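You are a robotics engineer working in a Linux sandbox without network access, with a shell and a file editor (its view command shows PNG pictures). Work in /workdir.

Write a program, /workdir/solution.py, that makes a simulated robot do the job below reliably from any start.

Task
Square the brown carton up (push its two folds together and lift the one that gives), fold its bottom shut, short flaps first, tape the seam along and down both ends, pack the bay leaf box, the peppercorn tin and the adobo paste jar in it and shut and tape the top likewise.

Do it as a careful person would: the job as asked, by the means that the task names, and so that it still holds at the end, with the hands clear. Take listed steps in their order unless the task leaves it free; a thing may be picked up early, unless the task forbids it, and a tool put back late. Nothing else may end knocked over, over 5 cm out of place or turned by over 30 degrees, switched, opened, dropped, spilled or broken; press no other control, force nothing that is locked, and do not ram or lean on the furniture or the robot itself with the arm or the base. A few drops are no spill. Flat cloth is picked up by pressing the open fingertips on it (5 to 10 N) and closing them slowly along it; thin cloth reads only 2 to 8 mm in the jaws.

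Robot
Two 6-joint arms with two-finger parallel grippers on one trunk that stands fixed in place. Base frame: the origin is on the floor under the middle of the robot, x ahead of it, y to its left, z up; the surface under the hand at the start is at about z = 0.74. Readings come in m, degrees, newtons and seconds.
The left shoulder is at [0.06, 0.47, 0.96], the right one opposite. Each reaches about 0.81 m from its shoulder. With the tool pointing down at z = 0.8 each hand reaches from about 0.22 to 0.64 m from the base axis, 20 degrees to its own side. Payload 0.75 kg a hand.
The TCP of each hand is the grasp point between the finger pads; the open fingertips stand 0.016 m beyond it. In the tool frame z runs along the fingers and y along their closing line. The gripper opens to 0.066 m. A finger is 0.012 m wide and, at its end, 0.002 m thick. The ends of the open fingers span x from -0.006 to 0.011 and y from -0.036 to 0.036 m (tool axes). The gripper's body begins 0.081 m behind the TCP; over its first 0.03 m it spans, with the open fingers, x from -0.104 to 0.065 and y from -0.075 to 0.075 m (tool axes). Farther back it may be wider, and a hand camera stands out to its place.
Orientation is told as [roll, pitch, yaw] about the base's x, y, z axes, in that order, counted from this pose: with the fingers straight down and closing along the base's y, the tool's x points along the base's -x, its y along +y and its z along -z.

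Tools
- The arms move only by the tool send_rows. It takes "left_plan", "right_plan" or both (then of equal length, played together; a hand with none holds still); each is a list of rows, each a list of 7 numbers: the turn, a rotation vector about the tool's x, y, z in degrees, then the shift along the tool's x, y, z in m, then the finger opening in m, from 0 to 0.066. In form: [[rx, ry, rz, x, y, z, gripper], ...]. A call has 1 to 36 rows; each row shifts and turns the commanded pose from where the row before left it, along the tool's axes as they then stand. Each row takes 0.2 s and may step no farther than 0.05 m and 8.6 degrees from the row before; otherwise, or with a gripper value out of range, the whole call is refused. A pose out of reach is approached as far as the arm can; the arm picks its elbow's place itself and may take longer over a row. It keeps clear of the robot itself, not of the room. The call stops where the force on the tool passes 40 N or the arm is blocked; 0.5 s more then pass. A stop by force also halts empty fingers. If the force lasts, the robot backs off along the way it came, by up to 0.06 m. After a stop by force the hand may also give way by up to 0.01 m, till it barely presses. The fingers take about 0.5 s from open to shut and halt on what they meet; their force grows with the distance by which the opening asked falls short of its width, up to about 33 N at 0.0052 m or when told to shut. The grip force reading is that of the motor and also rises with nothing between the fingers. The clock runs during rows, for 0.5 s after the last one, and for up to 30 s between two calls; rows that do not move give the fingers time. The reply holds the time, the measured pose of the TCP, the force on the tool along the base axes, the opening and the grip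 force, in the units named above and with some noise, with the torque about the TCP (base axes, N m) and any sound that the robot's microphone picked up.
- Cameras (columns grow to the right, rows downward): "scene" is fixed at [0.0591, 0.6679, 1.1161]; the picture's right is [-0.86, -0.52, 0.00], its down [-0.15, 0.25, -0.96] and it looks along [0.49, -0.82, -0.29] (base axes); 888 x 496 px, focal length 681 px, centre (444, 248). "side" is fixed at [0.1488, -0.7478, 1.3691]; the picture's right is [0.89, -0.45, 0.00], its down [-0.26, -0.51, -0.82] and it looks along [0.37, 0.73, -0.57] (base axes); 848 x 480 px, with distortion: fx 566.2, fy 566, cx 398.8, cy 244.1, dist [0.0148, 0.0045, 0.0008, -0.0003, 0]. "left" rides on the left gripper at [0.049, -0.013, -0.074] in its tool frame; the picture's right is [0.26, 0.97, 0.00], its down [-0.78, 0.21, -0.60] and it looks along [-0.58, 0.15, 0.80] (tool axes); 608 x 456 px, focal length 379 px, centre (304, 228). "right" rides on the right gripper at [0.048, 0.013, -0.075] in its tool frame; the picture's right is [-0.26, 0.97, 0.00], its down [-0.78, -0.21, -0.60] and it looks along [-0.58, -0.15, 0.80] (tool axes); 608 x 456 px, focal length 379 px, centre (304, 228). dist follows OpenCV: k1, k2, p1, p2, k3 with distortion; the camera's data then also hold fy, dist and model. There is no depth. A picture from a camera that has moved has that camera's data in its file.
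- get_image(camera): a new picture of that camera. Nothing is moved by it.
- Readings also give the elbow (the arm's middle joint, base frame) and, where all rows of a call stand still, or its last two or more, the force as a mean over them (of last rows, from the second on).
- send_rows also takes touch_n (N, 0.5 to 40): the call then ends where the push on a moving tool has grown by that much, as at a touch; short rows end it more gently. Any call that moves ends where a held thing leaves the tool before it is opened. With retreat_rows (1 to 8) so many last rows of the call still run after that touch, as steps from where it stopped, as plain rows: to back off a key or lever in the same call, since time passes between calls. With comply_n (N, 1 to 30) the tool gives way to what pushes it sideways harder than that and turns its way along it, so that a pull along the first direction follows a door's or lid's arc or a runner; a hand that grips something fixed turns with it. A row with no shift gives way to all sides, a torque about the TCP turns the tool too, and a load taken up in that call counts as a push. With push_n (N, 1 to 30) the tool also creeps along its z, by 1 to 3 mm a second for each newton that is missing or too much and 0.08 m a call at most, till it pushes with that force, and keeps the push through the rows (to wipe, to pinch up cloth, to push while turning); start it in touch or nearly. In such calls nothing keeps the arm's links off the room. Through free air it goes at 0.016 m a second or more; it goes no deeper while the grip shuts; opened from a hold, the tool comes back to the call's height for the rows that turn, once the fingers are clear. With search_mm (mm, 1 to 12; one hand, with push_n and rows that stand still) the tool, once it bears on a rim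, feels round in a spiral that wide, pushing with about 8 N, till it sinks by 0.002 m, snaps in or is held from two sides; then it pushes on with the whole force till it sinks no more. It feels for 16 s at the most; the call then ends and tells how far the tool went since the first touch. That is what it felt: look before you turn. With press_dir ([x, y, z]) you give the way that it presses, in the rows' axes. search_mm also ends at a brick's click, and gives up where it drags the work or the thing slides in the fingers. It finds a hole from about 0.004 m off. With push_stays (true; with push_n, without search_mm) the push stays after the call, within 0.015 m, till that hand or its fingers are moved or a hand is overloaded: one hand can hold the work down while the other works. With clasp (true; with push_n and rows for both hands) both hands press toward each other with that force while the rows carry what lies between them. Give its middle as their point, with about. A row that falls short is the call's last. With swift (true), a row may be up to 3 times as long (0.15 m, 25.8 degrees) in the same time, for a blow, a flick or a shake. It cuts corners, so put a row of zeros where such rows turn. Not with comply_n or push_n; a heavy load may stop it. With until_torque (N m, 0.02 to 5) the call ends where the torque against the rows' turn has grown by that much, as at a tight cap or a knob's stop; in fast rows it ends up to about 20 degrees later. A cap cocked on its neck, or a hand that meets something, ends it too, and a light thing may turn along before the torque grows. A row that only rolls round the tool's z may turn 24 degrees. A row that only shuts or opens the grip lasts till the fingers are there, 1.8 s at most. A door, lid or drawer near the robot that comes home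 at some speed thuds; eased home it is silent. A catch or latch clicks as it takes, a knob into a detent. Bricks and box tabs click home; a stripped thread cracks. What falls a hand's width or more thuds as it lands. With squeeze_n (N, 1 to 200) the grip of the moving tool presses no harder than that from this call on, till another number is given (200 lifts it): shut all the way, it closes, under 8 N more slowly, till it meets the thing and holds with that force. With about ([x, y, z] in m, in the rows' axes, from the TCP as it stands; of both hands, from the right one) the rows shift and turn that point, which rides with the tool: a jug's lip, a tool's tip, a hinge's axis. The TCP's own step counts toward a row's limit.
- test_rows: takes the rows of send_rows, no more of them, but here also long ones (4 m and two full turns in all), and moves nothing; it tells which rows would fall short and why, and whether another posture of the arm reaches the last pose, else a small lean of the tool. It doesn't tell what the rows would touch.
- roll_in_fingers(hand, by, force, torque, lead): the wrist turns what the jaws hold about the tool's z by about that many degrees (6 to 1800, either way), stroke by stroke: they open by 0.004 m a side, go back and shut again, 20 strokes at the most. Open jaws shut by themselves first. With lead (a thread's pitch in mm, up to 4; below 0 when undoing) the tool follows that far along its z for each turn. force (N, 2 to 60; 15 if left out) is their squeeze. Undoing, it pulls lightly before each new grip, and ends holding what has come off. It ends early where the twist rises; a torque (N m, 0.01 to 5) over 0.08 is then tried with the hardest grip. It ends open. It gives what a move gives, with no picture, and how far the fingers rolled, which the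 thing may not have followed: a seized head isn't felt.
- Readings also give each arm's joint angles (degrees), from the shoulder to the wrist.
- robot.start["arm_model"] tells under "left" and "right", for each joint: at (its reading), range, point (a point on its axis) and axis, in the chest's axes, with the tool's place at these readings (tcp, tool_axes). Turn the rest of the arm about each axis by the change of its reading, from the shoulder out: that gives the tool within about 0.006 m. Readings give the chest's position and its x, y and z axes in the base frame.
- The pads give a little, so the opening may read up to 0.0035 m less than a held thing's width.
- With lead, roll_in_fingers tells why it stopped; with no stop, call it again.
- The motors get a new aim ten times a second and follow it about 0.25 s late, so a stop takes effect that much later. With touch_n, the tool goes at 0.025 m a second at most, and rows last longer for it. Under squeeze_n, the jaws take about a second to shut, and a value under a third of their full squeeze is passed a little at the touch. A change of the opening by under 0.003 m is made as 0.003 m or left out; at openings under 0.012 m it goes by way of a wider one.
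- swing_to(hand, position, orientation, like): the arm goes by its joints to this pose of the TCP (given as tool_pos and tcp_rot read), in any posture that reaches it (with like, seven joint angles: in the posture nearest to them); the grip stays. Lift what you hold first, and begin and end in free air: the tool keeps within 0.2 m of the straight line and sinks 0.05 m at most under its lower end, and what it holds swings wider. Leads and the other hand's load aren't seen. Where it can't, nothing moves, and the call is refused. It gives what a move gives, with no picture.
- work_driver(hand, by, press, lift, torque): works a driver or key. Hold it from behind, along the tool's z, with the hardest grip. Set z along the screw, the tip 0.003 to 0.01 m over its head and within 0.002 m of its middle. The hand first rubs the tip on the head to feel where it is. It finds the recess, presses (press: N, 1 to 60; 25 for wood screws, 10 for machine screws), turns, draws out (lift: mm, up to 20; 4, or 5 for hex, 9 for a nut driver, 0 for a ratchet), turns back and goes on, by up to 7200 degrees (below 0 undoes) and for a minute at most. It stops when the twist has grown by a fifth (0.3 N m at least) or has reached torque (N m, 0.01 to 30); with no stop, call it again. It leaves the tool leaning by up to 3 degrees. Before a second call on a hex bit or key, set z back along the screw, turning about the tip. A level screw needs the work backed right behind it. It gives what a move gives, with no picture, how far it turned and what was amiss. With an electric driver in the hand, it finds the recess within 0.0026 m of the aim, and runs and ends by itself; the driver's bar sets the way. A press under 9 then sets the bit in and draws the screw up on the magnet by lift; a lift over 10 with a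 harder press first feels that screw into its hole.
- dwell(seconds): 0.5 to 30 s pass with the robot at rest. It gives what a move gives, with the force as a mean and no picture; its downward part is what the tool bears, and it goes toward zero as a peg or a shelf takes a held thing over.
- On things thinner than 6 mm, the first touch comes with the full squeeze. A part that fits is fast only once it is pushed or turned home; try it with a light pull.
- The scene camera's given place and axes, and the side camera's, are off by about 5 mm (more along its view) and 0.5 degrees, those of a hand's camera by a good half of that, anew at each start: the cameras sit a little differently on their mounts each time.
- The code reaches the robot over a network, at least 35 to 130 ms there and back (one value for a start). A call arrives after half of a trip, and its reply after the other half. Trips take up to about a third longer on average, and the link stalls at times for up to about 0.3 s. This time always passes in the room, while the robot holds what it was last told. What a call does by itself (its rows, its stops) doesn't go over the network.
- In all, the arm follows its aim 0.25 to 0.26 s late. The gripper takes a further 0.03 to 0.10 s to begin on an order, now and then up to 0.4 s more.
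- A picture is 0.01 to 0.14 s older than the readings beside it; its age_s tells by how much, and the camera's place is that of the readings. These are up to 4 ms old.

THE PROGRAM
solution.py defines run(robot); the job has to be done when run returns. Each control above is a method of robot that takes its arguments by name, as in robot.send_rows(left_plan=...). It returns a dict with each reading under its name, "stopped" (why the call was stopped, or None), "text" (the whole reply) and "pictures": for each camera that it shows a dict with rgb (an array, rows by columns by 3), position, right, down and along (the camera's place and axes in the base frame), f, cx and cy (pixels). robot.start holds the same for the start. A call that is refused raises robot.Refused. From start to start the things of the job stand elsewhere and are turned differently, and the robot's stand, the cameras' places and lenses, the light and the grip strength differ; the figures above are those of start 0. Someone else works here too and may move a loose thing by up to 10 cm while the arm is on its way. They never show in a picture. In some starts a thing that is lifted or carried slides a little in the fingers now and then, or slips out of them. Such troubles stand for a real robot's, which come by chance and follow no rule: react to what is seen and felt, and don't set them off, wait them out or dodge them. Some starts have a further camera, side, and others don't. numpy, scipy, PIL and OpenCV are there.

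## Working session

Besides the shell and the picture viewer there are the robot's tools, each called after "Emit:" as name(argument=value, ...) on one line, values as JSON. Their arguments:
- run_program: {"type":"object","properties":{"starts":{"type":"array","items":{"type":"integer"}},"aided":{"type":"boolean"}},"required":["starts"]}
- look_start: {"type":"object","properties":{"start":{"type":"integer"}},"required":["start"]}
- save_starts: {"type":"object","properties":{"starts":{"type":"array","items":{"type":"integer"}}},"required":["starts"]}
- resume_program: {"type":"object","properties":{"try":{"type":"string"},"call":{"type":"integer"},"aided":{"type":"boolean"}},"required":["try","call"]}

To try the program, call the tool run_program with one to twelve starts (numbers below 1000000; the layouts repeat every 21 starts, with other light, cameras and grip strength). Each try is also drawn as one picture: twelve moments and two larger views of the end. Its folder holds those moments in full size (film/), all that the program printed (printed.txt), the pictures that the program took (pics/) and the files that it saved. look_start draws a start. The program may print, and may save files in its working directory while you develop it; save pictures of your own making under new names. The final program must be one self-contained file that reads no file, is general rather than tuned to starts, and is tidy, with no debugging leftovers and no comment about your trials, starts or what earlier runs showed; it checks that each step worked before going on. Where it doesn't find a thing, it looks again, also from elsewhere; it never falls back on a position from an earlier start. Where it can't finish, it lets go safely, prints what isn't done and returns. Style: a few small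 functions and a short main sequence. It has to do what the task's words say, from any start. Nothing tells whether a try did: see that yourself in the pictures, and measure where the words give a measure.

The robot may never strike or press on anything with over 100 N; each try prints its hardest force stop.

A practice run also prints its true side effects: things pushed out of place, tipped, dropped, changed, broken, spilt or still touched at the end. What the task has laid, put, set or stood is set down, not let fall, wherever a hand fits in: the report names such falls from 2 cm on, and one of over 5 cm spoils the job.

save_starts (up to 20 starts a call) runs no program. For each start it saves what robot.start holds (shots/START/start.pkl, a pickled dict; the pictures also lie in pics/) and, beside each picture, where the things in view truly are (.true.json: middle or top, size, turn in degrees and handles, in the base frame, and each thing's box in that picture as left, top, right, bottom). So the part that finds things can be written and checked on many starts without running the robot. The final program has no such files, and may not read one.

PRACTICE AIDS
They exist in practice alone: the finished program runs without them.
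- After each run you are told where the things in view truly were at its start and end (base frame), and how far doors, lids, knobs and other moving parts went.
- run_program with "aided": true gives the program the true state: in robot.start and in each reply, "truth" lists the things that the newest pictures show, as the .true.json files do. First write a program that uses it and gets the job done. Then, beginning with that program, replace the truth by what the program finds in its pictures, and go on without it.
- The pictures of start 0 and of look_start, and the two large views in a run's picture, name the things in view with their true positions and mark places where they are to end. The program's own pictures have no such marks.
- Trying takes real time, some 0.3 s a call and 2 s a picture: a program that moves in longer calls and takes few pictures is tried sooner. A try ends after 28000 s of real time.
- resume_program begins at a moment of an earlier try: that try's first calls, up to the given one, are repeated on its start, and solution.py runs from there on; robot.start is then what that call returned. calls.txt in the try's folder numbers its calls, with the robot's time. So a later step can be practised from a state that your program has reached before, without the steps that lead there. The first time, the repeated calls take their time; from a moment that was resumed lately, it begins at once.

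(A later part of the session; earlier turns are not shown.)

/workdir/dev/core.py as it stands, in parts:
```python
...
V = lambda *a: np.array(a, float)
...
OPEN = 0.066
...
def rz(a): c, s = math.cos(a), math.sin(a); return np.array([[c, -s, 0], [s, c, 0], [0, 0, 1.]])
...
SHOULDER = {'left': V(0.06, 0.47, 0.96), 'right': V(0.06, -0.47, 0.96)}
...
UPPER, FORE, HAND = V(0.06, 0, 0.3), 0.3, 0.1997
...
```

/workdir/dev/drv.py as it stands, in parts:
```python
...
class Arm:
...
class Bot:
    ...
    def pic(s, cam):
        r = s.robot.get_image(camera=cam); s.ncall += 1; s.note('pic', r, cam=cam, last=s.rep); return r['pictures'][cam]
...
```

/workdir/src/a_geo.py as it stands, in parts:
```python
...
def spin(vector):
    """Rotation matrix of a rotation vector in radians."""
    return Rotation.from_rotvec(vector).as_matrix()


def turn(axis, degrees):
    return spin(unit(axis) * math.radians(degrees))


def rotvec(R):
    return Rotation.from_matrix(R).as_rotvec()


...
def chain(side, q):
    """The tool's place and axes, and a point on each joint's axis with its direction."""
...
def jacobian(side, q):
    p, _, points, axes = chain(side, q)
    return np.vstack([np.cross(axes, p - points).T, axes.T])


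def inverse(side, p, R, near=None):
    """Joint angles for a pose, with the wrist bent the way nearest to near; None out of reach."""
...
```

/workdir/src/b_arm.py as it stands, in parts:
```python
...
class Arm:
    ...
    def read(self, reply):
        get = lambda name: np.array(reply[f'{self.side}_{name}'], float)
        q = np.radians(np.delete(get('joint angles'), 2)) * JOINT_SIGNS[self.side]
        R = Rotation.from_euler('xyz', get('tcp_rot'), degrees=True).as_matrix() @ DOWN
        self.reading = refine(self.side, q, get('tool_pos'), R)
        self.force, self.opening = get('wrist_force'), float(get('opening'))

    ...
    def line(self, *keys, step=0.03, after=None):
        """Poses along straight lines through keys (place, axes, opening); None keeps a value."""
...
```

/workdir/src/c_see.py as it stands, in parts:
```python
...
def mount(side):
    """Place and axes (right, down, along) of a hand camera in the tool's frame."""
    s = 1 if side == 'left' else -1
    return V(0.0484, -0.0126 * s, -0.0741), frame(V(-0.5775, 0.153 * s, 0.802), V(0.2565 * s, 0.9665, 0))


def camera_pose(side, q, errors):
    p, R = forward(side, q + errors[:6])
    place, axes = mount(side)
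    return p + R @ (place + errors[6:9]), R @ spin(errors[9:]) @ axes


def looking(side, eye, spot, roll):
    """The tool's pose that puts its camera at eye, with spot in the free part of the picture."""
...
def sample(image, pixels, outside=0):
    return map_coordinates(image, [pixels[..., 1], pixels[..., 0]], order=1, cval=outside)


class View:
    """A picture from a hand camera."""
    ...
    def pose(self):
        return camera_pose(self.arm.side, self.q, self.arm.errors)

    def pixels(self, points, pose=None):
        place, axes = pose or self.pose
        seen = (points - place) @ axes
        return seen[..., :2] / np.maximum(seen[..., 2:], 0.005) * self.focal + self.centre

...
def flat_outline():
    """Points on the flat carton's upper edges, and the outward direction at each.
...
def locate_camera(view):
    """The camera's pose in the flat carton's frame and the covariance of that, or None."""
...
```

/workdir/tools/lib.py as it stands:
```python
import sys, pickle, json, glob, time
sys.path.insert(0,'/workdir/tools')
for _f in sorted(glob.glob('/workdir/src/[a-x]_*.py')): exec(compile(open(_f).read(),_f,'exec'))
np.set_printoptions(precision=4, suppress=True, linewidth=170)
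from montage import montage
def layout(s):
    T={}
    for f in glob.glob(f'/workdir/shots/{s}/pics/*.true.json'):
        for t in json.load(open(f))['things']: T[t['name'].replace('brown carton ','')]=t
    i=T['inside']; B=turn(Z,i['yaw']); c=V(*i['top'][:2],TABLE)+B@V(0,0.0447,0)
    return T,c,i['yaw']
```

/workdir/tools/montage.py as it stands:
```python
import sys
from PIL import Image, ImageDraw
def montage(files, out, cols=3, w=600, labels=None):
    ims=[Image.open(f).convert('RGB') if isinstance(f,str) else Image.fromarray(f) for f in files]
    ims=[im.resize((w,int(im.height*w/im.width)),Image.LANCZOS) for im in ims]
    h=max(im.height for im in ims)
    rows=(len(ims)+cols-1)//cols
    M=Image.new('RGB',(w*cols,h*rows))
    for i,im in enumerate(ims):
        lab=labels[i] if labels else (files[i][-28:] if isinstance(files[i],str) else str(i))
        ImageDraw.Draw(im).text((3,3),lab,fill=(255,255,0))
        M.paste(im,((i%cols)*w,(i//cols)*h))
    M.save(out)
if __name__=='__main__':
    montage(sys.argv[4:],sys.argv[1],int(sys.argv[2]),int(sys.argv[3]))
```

View /workdir/view/a.png

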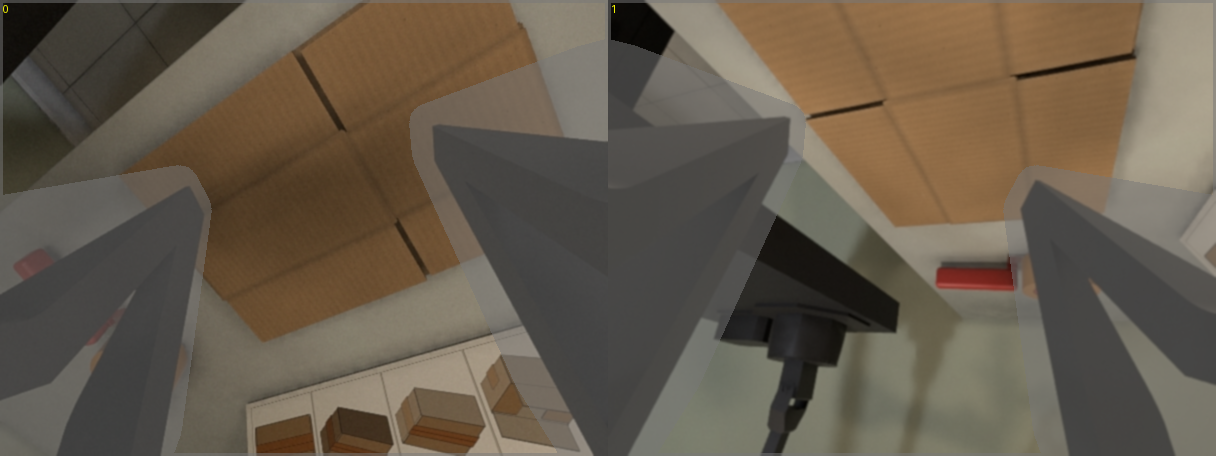

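```bash
cd /workdir; cat > /tmp/t2.py <<'E'
exec(open('/workdir/tools/lib.py').read())
def load(side,q):
    _, R, points, axes = chain(side, q); l=np.zeros(6)
    for joint, centre, mass in ((1, points[1:3].mean(0), 0.8), (2, points[2:4].mean(0), 0.75),(5, points[3] + 0.09 * R[:, 2]+R[:,0]*-0.015, 0.7)):
        l[:joint + 1] += (axes * np.cross(centre - points, -9.81 * mass * Z)).sum(1)[:joint + 1]
    return l
for run in ('004_start6','004_start18','004_start10'):
    L=pickle.load(open(f'/workdir/runs/{run}/log.pkl','rb')); T,c,yaw=layout(int(run.split('t')[-1]))
    arms={h:Arm(h,L[0]['rep']) for h in ('left','right')}
    for h,a in arms.items():
        S=[]; prev=a.reading.copy()
        for e in L:
            if e['kind']=='pic' and e['cam']==h:
                a.read(e['last']); v=View(a,e['rep']['pictures'][h]); s=locate_camera(v); v.way=np.sign(v.q-prev); prev=v.q
                if s: S.append((v.q,v.way,load(h,v.q),*s))
        W=[np.linalg.cholesky(np.linalg.inv(0.5*s[5]+np.diag([4e-4]*3+[1.2e-3]*3)**2)).T for s in S]
        def run_(pr):
            def res(x):
                x=x*pr; out=[]
                for (q,way,l,eye,axes,_),w in zip(S,W):
                    e=x[:12].copy(); e[:6]+=x[15:21]*way+x[21:27]*l+x[27:33]*np.tanh(l/0.05)+x[33:39]*(q-S[0][0])+x[39:45]*np.sin(2*q)+x[45:51]*np.cos(2*q)
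                    p,R=camera_pose(h,q,e); B=rz(np.radians(yaw)+x[14]); Tt=spin(V(x[51],x[52],0))
                    out.append(w@np.r_[Tt@B.T@(p-c-V(x[12],x[13],x[53]))-eye,rotvec(Tt@B.T@R@axes.T)])
                return np.concatenate(out)
            r=least_squares(lambda x:np.r_[res(x),x],np.zeros(54),loss='soft_l1',f_scale=2); return r.cost,r.x*pr
        base=np.r_[ERROR_SIZES,.001,.001,.005,[1e-7]*39]
        c0,x=run_(base); print(run,h,'base',round(c0),np.degrees(x[:6]).round(1))
        for nm,sl,v in (('shift',slice(12,15),.02),('way',slice(15,21),.005),('load',slice(21,27),.02),('sign',slice(27,33),.005),('gain',slice(33,39),.02),('harm2',slice(39,51),.005),('tilt',slice(51,54),.01)):
            pr=base.copy(); pr[sl]=v; c1,x=run_(pr); print('   ',nm,round(c1),(x[sl]*(1000 if nm=='shift' else 57.3)).round(2))
E
time python3 /tmp/t2.py
```

```text
004_start6 left base 174 [-0.3  0.3 -0.1  2.1  1.4 -4.2]
    shift 165 [-6.18  1.45  9.16]
    way 168 [ 0.01  0.02 -0.01 -0.07 -0.02 -0.01]
    load 172 [-0.   -0.    0.03 -0.07 -0.17 -1.12]
    sign 171 [-0.    0.07 -0.01  0.01 -0.05 -0.08]
    gain 172 [-0.11 -0.12 -0.1   0.01 -0.1  -0.06]
    harm2 164 [-0.2  -0.01  0.12 -0.01 -0.06 -0.02 -0.23  0.17 -0.01  0.02  0.14  0.06]
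    tilt 172 [-0.12  0.03  0.09]
004_start6 right base 126 [-0.1 -0.1 -0.1 -1.5  1.5 -2.2]
    shift 120 [-2.54 -3.88  1.33]
    way 120 [-0.04 -0.   -0.04 -0.04 -0.07  0.02]
    load 123 [-0.    0.01 -0.02  0.05 -0.18 -0.78]
    sign 123 [-0.   -0.01 -0.02 -0.   -0.04 -0.09]
    gain 121 [ 0.02  0.15  0.01 -0.1  -0.06  0.03]
    harm2 119 [-0.02  0.03 -0.   -0.01  0.03 -0.08  0.03 -0.18  0.01  0.01  0.03  0.03]
    tilt 123 [ 0.16  0.08 -0.03]
004_start18 left base 207 [ 2.  -0.3 -0.1 -4.5  1.7  0. ]
    shift 200 [-13.48  -7.49   2.48]
    way 202 [-0.03  0.01  0.    0.01 -0.06  0.02]
    load 194 [-0.   -0.01  0.04 -0.54 -0.6  -1.12]
    sign 198 [-0.   -0.05 -0.04 -0.08 -0.13 -0.09]
    gain 201 [-0.23 -0.08 -0.01  0.18  0.04 -0.06]
    harm2 196 [-0.16 -0.01  0.04  0.06  0.09  0.04 -0.19  0.07 -0.02 -0.16 -0.1   0.04]
    tilt 183 [-0.37 -0.72 -0.39]
004_start18 right base 159 [-1.5 -0.2 -0.2  4.5 -0.2 -0.1]
    shift 149 [1.25 6.64 8.63]
    way 153 [ 0.03  0.03 -0.02  0.03 -0.01  0.02]
    load 142 [-0.    0.04 -0.04 -0.36 -0.13 -0.37]
    sign 146 [-0.    0.07 -0.05 -0.12 -0.05 -0.07]
    gain 141 [ 0.05  0.28  0.02  0.07  0.09 -0.01]
    harm2 138 [-0.15  0.15  0.03  0.07  0.01  0.01 -0.05  0.14  0.04  0.01 -0.09 -0.01]
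    tilt 139 [ 0.33  0.37 -0.25]
004_start10 left base 246 [ 1.4 -0.3  0.4 -2.5  1.8  0.1]
    shift 232 [-14.    -4.5    5.45]
    way 242 [-0.   -0.02 -0.04 -0.01  0.01  0.03]
    load 231 [ 0.   -0.   -0.09 -0.39 -0.56 -0.84]
    sign 234 [ 0.   -0.05  0.1  -0.11 -0.14 -0.11]
    gain 241 [-0.07  0.   -0.01  0.12  0.06  0.  ]
    harm2 236 [-0.13 -0.01  0.07  0.01  0.05  0.12 -0.09  0.09 -0.09 -0.05 -0.05  0.06]
    tilt 233 [-0.05 -0.41 -0.27]
004_start10 right base 118 [-0.6 -0.5  0.4  2.4 -1.9  0.8]
    shift 113 [2.89 2.55 6.31]
    way 117 [-0.   -0.   -0.   -0.   -0.02  0.04]
    load 111 [-0.   -0.01 -0.02 -0.35 -0.08 -1.74]
    sign 112 [-0.   -0.11  0.11 -0.07 -0.02 -0.17]
    gain 112 [0.27 0.25 0.14 0.03 0.03 0.01]
    harm2 110 [-0.    0.12 -0.05  0.01 -0.01 -0.07 -0.16  0.05  0.01 -0.01  0.02 -0.05]
    tilt 108 [ 0.36  0.2  -0.17]
real	1m51.088s
user	2m40.832s
sys	0m0.251s
```

```bash
cd /workdir; cat > tools/pickviews.py <<'E'
exec(open('/workdir/tools/lib.py').read())
rng=np.random.default_rng(0)
LAY=[layout(s)[1:] for s in range(21)]
S=pickle.load(open('shots/6/start.pkl','rb'))
P,N=flat_outline()
def spot(c,yaw,h): return c+turn(Z,yaw)@V(0.075 if h=='right' else 0.06,0,0.01)
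for h in ('right','left'):
    a=Arm(h,S); v=View(a,S['pictures'][h])
    cands=[]
    while len(cands)<500:
        eye=V(rng.uniform(0.2,0.52),rng.uniform(-0.55,0.0) if h=='right' else rng.uniform(-0.15,0.25),rng.uniform(1.02,1.22)).round(2); roll=int(rng.integers(-18,18)*10)
        ok=True; qs=[]
        for c,yaw in LAY:
            p,R=looking(h,eye,spot(c,yaw,h),roll); q=inverse(h,p,R)
            if q is None or q[4]<0.3 or q[4]>2.05 or abs(q[3])>1.6 or abs(q[5])>2.6 or q[2]<0.5 or p[0]>0.53 or p[0]<0.2 or np.linalg.norm(p-R[:,2]*HAND-SHOULDER[h])>0.585 or (p-R[:,2]*HAND)[0]<0.17 or (p-R[:,2]*0.12-R[:,0]*0.12)[0]>0.6: ok=False;break
            qs.append(q)
        if not ok: continue
        I=[]
        for k in (5,7,10,17,4,3):
            c,yaw=LAY[k]; q=qs[k]; B=turn(Z,yaw); W=P@B.T+c; T=np.cross(Z,N)@B.T
            p,R=camera_pose(h,q,np.zeros(12)); u=v.pixels(W,(p,R)); t=v.pixels(W+T*1e-3,(p,R))-u; n=t[:,::-1]*V(-1,1)/np.linalg.norm(t,axis=1)[:,None]
            vis=sample(v.hidden,u,1)==0
            if vis.sum()<135: ok=False;break
            J=np.array([((v.pixels(W,(p+d[:3],spin(d[3:])@R))-u)*n).sum(1)[vis]/1e-5 for d in np.eye(6)*1e-5]).T
            cov=np.linalg.inv(J.T@J)*3+np.diag([4e-4]*3+[1.2e-3]*3)**2
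            G=[]
            for d in np.eye(15)*1e-5:
                p1,R1=camera_pose(h,q,d[:12]*ERROR_SIZES); Q=rz(d[14]*0.01); p1=Q@(p1-c)+c+V(d[12],d[13],0)*0.003; G.append(np.r_[p1-p,rotvec(Q@R1@R.T)]/1e-5)
            G=np.array(G).T; I.append(G.T@np.linalg.inv(cov)@G)
        if ok: cands.append((eye,roll,np.array(I),qs[6]))
    work=[]
    while len(work)<150:
        p=V(rng.uniform(.28,.55),rng.uniform(-.5,-.05) if h=='right' else rng.uniform(-.2,.25),rng.uniform(.76,.95)); R=Rotation.random(random_state=rng).as_matrix(); q=inverse(h,p,R)
        if q is None or R[2,2]>-0.1 or abs(q[3])>1.7: continue
        J=jacobian(h,q)[:3]*ERROR_SIZES[:6]; work.append(np.column_stack([J,np.zeros((3,6)),X*.003,Y*.003,np.cross(Z,p-V(.43,-.17,0))*.01]))
    M=np.mean([w.T@w for w in work],0)
    def cost(ix):
        C=np.linalg.inv(sum(cands[i][2] for i in ix)+np.eye(15)); return np.sqrt(np.mean(np.einsum('kij,ij->k',C,M)))*1000
    for n in (4,5,6,8):
        ix=list(range(n))
        for it in range(3):
            for k in range(n): ix[k]=min(range(len(cands)),key=lambda i:cost(ix[:k]+[i]+ix[k+1:])+(1 if i in ix[:k]+ix[k+1:] else 0))
        print(h,n,round(cost(ix),2))
        if n in(5,6):
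            for i in sorted(ix,key=lambda i:cands[i][3][5]): print('   ',cands[i][:2],np.degrees(cands[i][3]).round())
E
time OMP_NUM_THREADS=1 python3 tools/pickviews.py
```

```text
right 4 1.11
right 5 1.02
    (array([ 0.4 , -0.06,  1.05]), 160) [  63.   38.   61.  -39.   94. -117.]
    (array([ 0.3 , -0.54,  1.03]), -40) [-30.  12. 115.  42. 105. -38.]
    (array([ 0.24, -0.19,  1.07]), 40) [ 59.  10.  92. -14.  89.   7.]
    (array([ 0.34, -0.52,  1.02]), -140) [-38.  -3. 146.  77.  78.  65.]
    (array([ 0.26, -0.03,  1.05]), -70) [ 65.  14.  88. -14.  67. 124.]
right 6 0.95
    (array([ 0.4 , -0.06,  1.05]), 160) [  63.   38.   61.  -39.   94. -117.]
    (array([ 0.3 , -0.54,  1.03]), -40) [-30.  12. 115.  42. 105. -38.]
    (array([ 0.24, -0.19,  1.07]), 40) [ 59.  10.  92. -14.  89.   7.]
    (array([ 0.34, -0.52,  1.02]), -140) [-38.  -3. 146.  77.  78.  65.]
    (array([ 0.48, -0.5 ,  1.03]), -140) [-22.  13. 113.  66.  77.  95.]
    (array([ 0.26, -0.03,  1.05]), -70) [ 65.  14.  88. -14.  67. 124.]
right 8 0.87
left 4 1.5
left 5 1.37
    (array([0.45, 0.07, 1.02]), 60) [-32.  45.  65. -71.  75. -42.]
    (array([0.22, 0.06, 1.08]), 50) [-56.   3. 110. -53.  30. -40.]
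    (array([0.27, 0.02, 1.04]), -70) [-69.  37.  52.  13.  84.  16.]
    (array([0.48, 0.22, 1.03]), -100) [-30.  27.  69. -25.  77.  89.]
    (array([ 0.36, -0.07,  1.05]), -180) [-70.  44.  49.  34.  63. 110.]
left 6 1.26
    (array([0.51, 0.03, 1.08]), 90) [ -34.   44.   51.  -58.   68. -103.]
    (array([ 0.21, -0.09,  1.12]), 50) [-70.  28.  60.  -4.  60. -99.]
    (array([0.27, 0.25, 1.03]), 40) [-21.   3. 128. -77.  68.  25.]
    (array([0.26, 0.07, 1.04]), -90) [-72.  21.  81.  26.  65.  26.]
    (array([0.47, 0.22, 1.03]), -80) [-28.  36.  57. -31.  93.  63.]
    (array([ 0.36, -0.07,  1.05]), -180) [-70.  44.  49.  34.  63. 110.]
left 8 1.12
real	0m19.901s
user	0m19.721s
sys	0m0.090s
```

```bash
cd /workdir; ls runs/003_start6/pics/*.png; python3 tools/montage.py view/a.png 3 608 $(ls runs/003_start6/pics/*right.png | head -9)
```

```text
runs/003_start6/pics/000_left.png
runs/003_start6/pics/000_right.png
runs/003_start6/pics/000_scene.png
runs/003_start6/pics/000_side.png
runs/003_start6/pics/009_right.png
runs/003_start6/pics/011_right.png
runs/003_start6/pics/013_right.png
runs/003_start6/pics/016_right.png
runs/003_start6/pics/019_right.png
runs/003_start6/pics/021_right.png
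runs/003_start6/pics/024_right.png
runs/003_start6/pics/026_right.png
```

View /workdir/view/a.png

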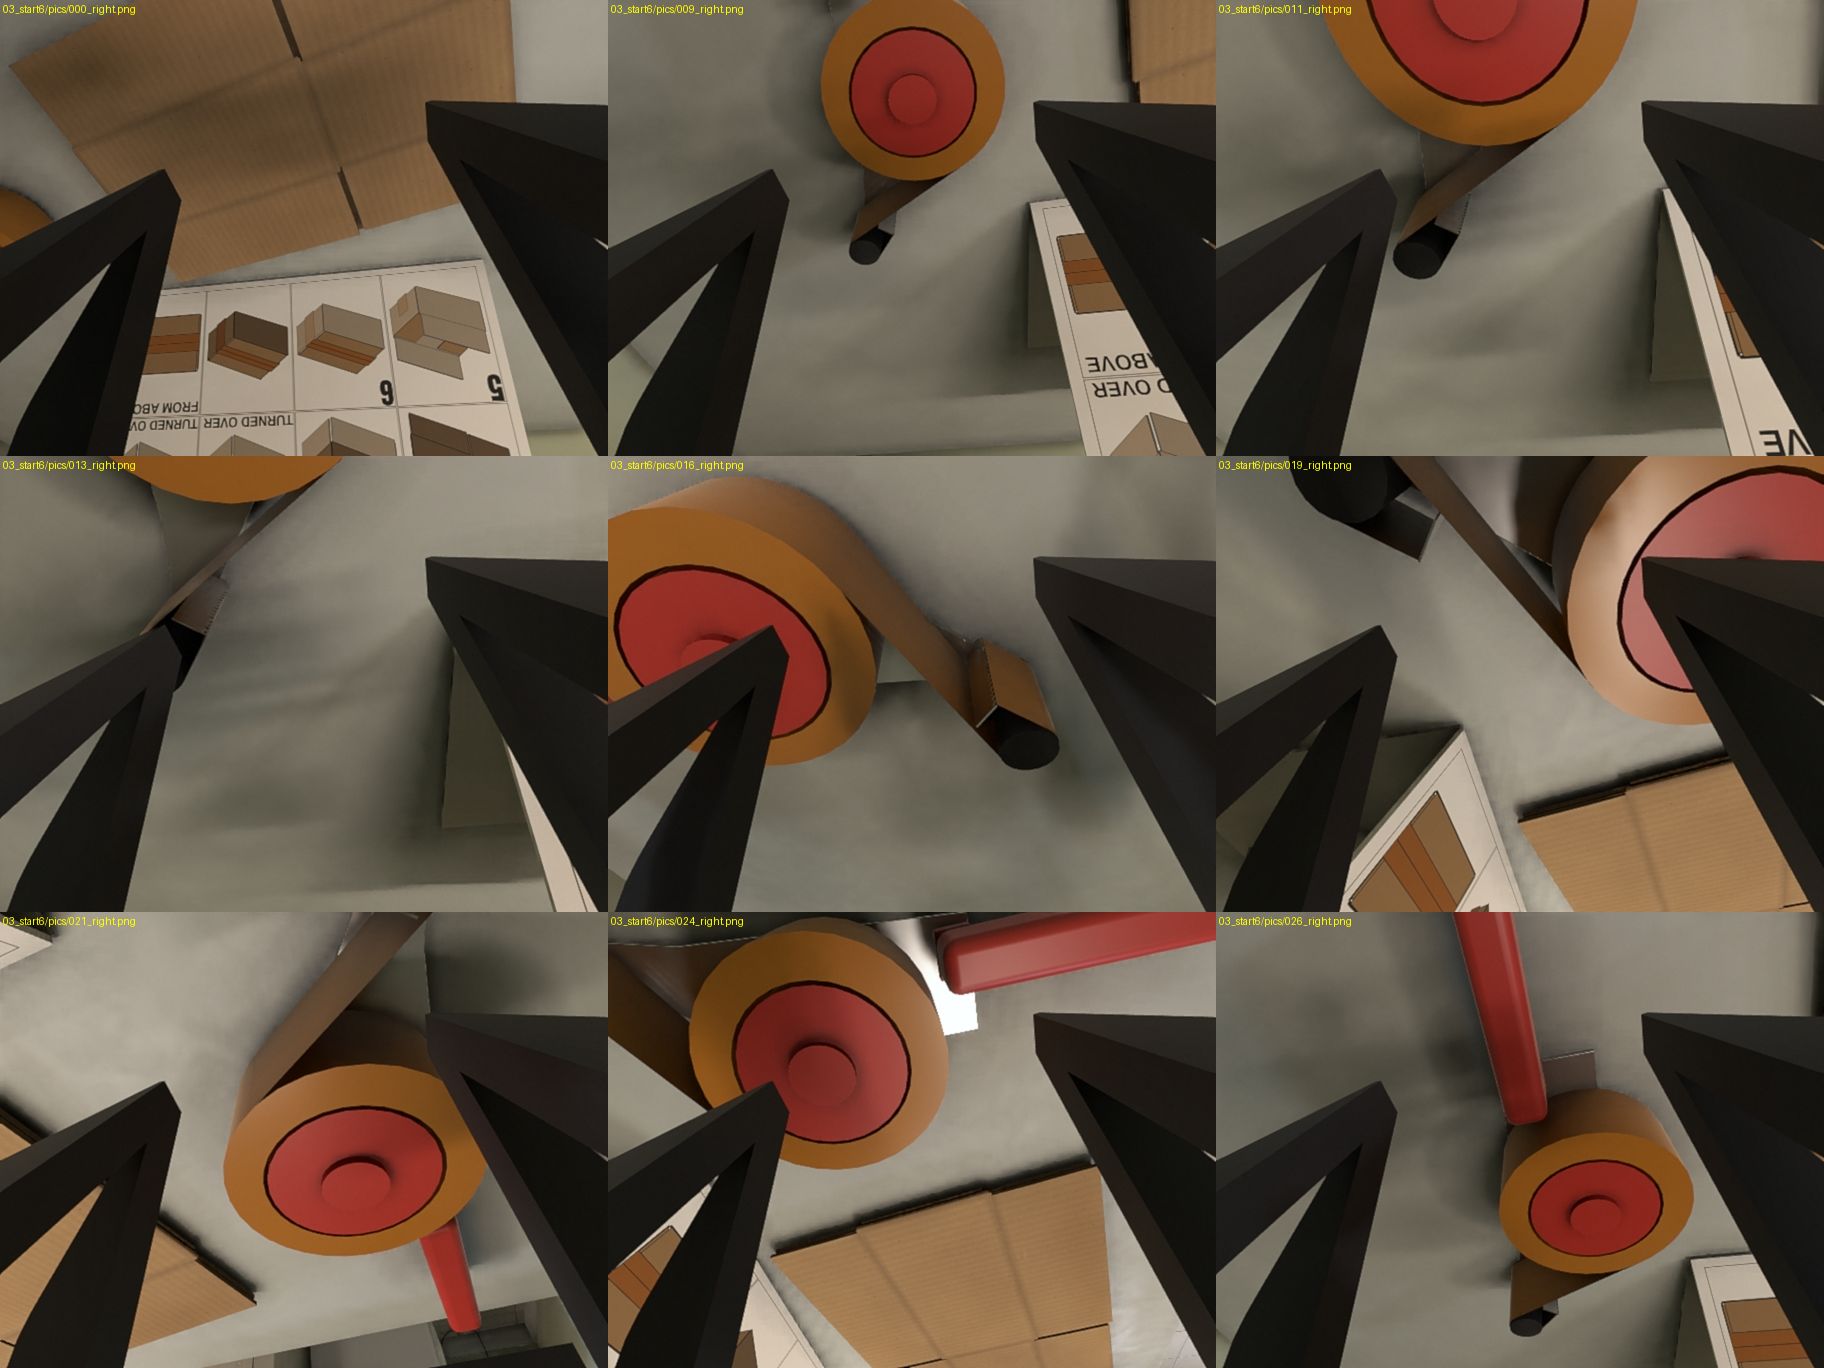

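```bash
cd /workdir; cat >> tools/lib.py <<'E'
def rectify(view,o,ea,eb,ra,rb,res,grid=0.01,gamma=0.7):
    a=np.arange(ra[0],ra[1],res); b=np.arange(rb[1],rb[0],-res); A,B=np.meshgrid(a,b)
    u=view.pixels(o+A[...,None]*ea+B[...,None]*eb).astype(np.float32)
    im=cv2.remap(view.rgb,u[...,0],u[...,1],cv2.INTER_CUBIC); im=(255*(np.clip(im,0,255)/255.)**gamma).astype(np.uint8)
    if grid:
        ov=im.copy()
        for k in range(int(np.ceil(ra[0]/grid)),int(ra[1]/grid)+1):
            x=int(round((k*grid-ra[0])/res)); cv2.line(ov,(x,0),(x,len(b)),(0,255,255) if k%5==0 else (0,90,255),1)
        for k in range(int(np.ceil(rb[0]/grid)),int(rb[1]/grid)+1):
            y=int(round((rb[1]-k*grid)/res)); cv2.line(ov,(0,y),(len(a),y),(0,255,255) if k%5==0 else (0,90,255),1)
        im=cv2.addWeighted(im,0.7,ov,0.3,0)
        for k in range(int(np.ceil(ra[0]/grid/5)),int(ra[1]/grid/5)+1): cv2.putText(im,str(int(round(k*5000*grid))),(int((k*5*grid-ra[0])/res),12),0,0.45,(255,255,0))
        for k in range(int(np.ceil(rb[0]/grid/5)),int(rb[1]/grid/5)+1): cv2.putText(im,str(int(round(k*5000*grid))),(0,int((rb[1]-k*5*grid)/res)),0,0.45,(255,255,0))
    return im
def loadpic(f):
    p=json.load(open(f.replace('.png','.json'))); p={k:np.array(v) if isinstance(v,list) else v for k,v in p.items()}; p['rgb']=cv2.imread(f)[...,::-1].copy(); return p
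class FakeArm:
    def __init__(s,side,pic,errors,opening=OPEN,near=None):
        s.side=side; s.errors=errors; s.opening=opening; place,axes=mount(side)
        R=np.column_stack([pic['right'],pic['down'],pic['along']])@axes.T; U,_,W=np.linalg.svd(R); R=U@W
        s.reading=near if near is not None else inverse(side,pic['position']-R@place,R)
E
cat > /tmp/t.py <<'E'
exec(open('/workdir/tools/lib.py').read())
E=np.r_[np.radians([-0.1,-0.1,-0.1,-1.5,1.5,-2.15]),V(-4.7,.1,3.7)/1000,np.radians([-.05,.16,-.03])]
o=V(0.425,-0.502,0); B=turn(Z,1); ims=[]
print(open('runs/003_start6/pics/009_right.json').read())
for n,z,ra,rb in (('009',0.795,(-.06,.17),(-.07,.08)),('016',0.795,(.06,.175),(-.05,.025)),('026',0.783,(-.17,.06),(-.07,.08)),('011',0.795,(.06,.175),(-.05,.025)),('024',0.742,(-.1,.13),(-.07,.08)),('019',0.795,(.06,.175),(-.05,.025))):
    p=loadpic(f'runs/003_start6/pics/{n}_right.png'); v=View(FakeArm('right',p,E),p); print(n,v.pose[0]-o)
    ims.append(rectify(v,o+Z*z,B[:,0],B[:,1],ra,rb,(ra[1]-ra[0])/800))
montage(ims,'view/a.png',2,800)
E
python3 /tmp/t.py
```

```text
{"position": [0.3938, -0.4734, 1.0229], "right": [0.2445, 0.9696, 0.0028], "down": [0.7862, -0.1999, 0.5848], "along": [0.5676, -0.1407, -0.8111], "f": 378.9, "cx": 304.0, "cy": 228.0, "age_s": 0.039}
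009 [-0.0303  0.0231  1.0212]
016 [0.1158 0.069  0.9038]
026 [-0.1272 -0.0051  0.9485]
011 [0.0281 0.0239 0.9418]
024 [-0.0124 -0.059   0.9448]
019 [ 0.0942 -0.0578  0.9071]
```

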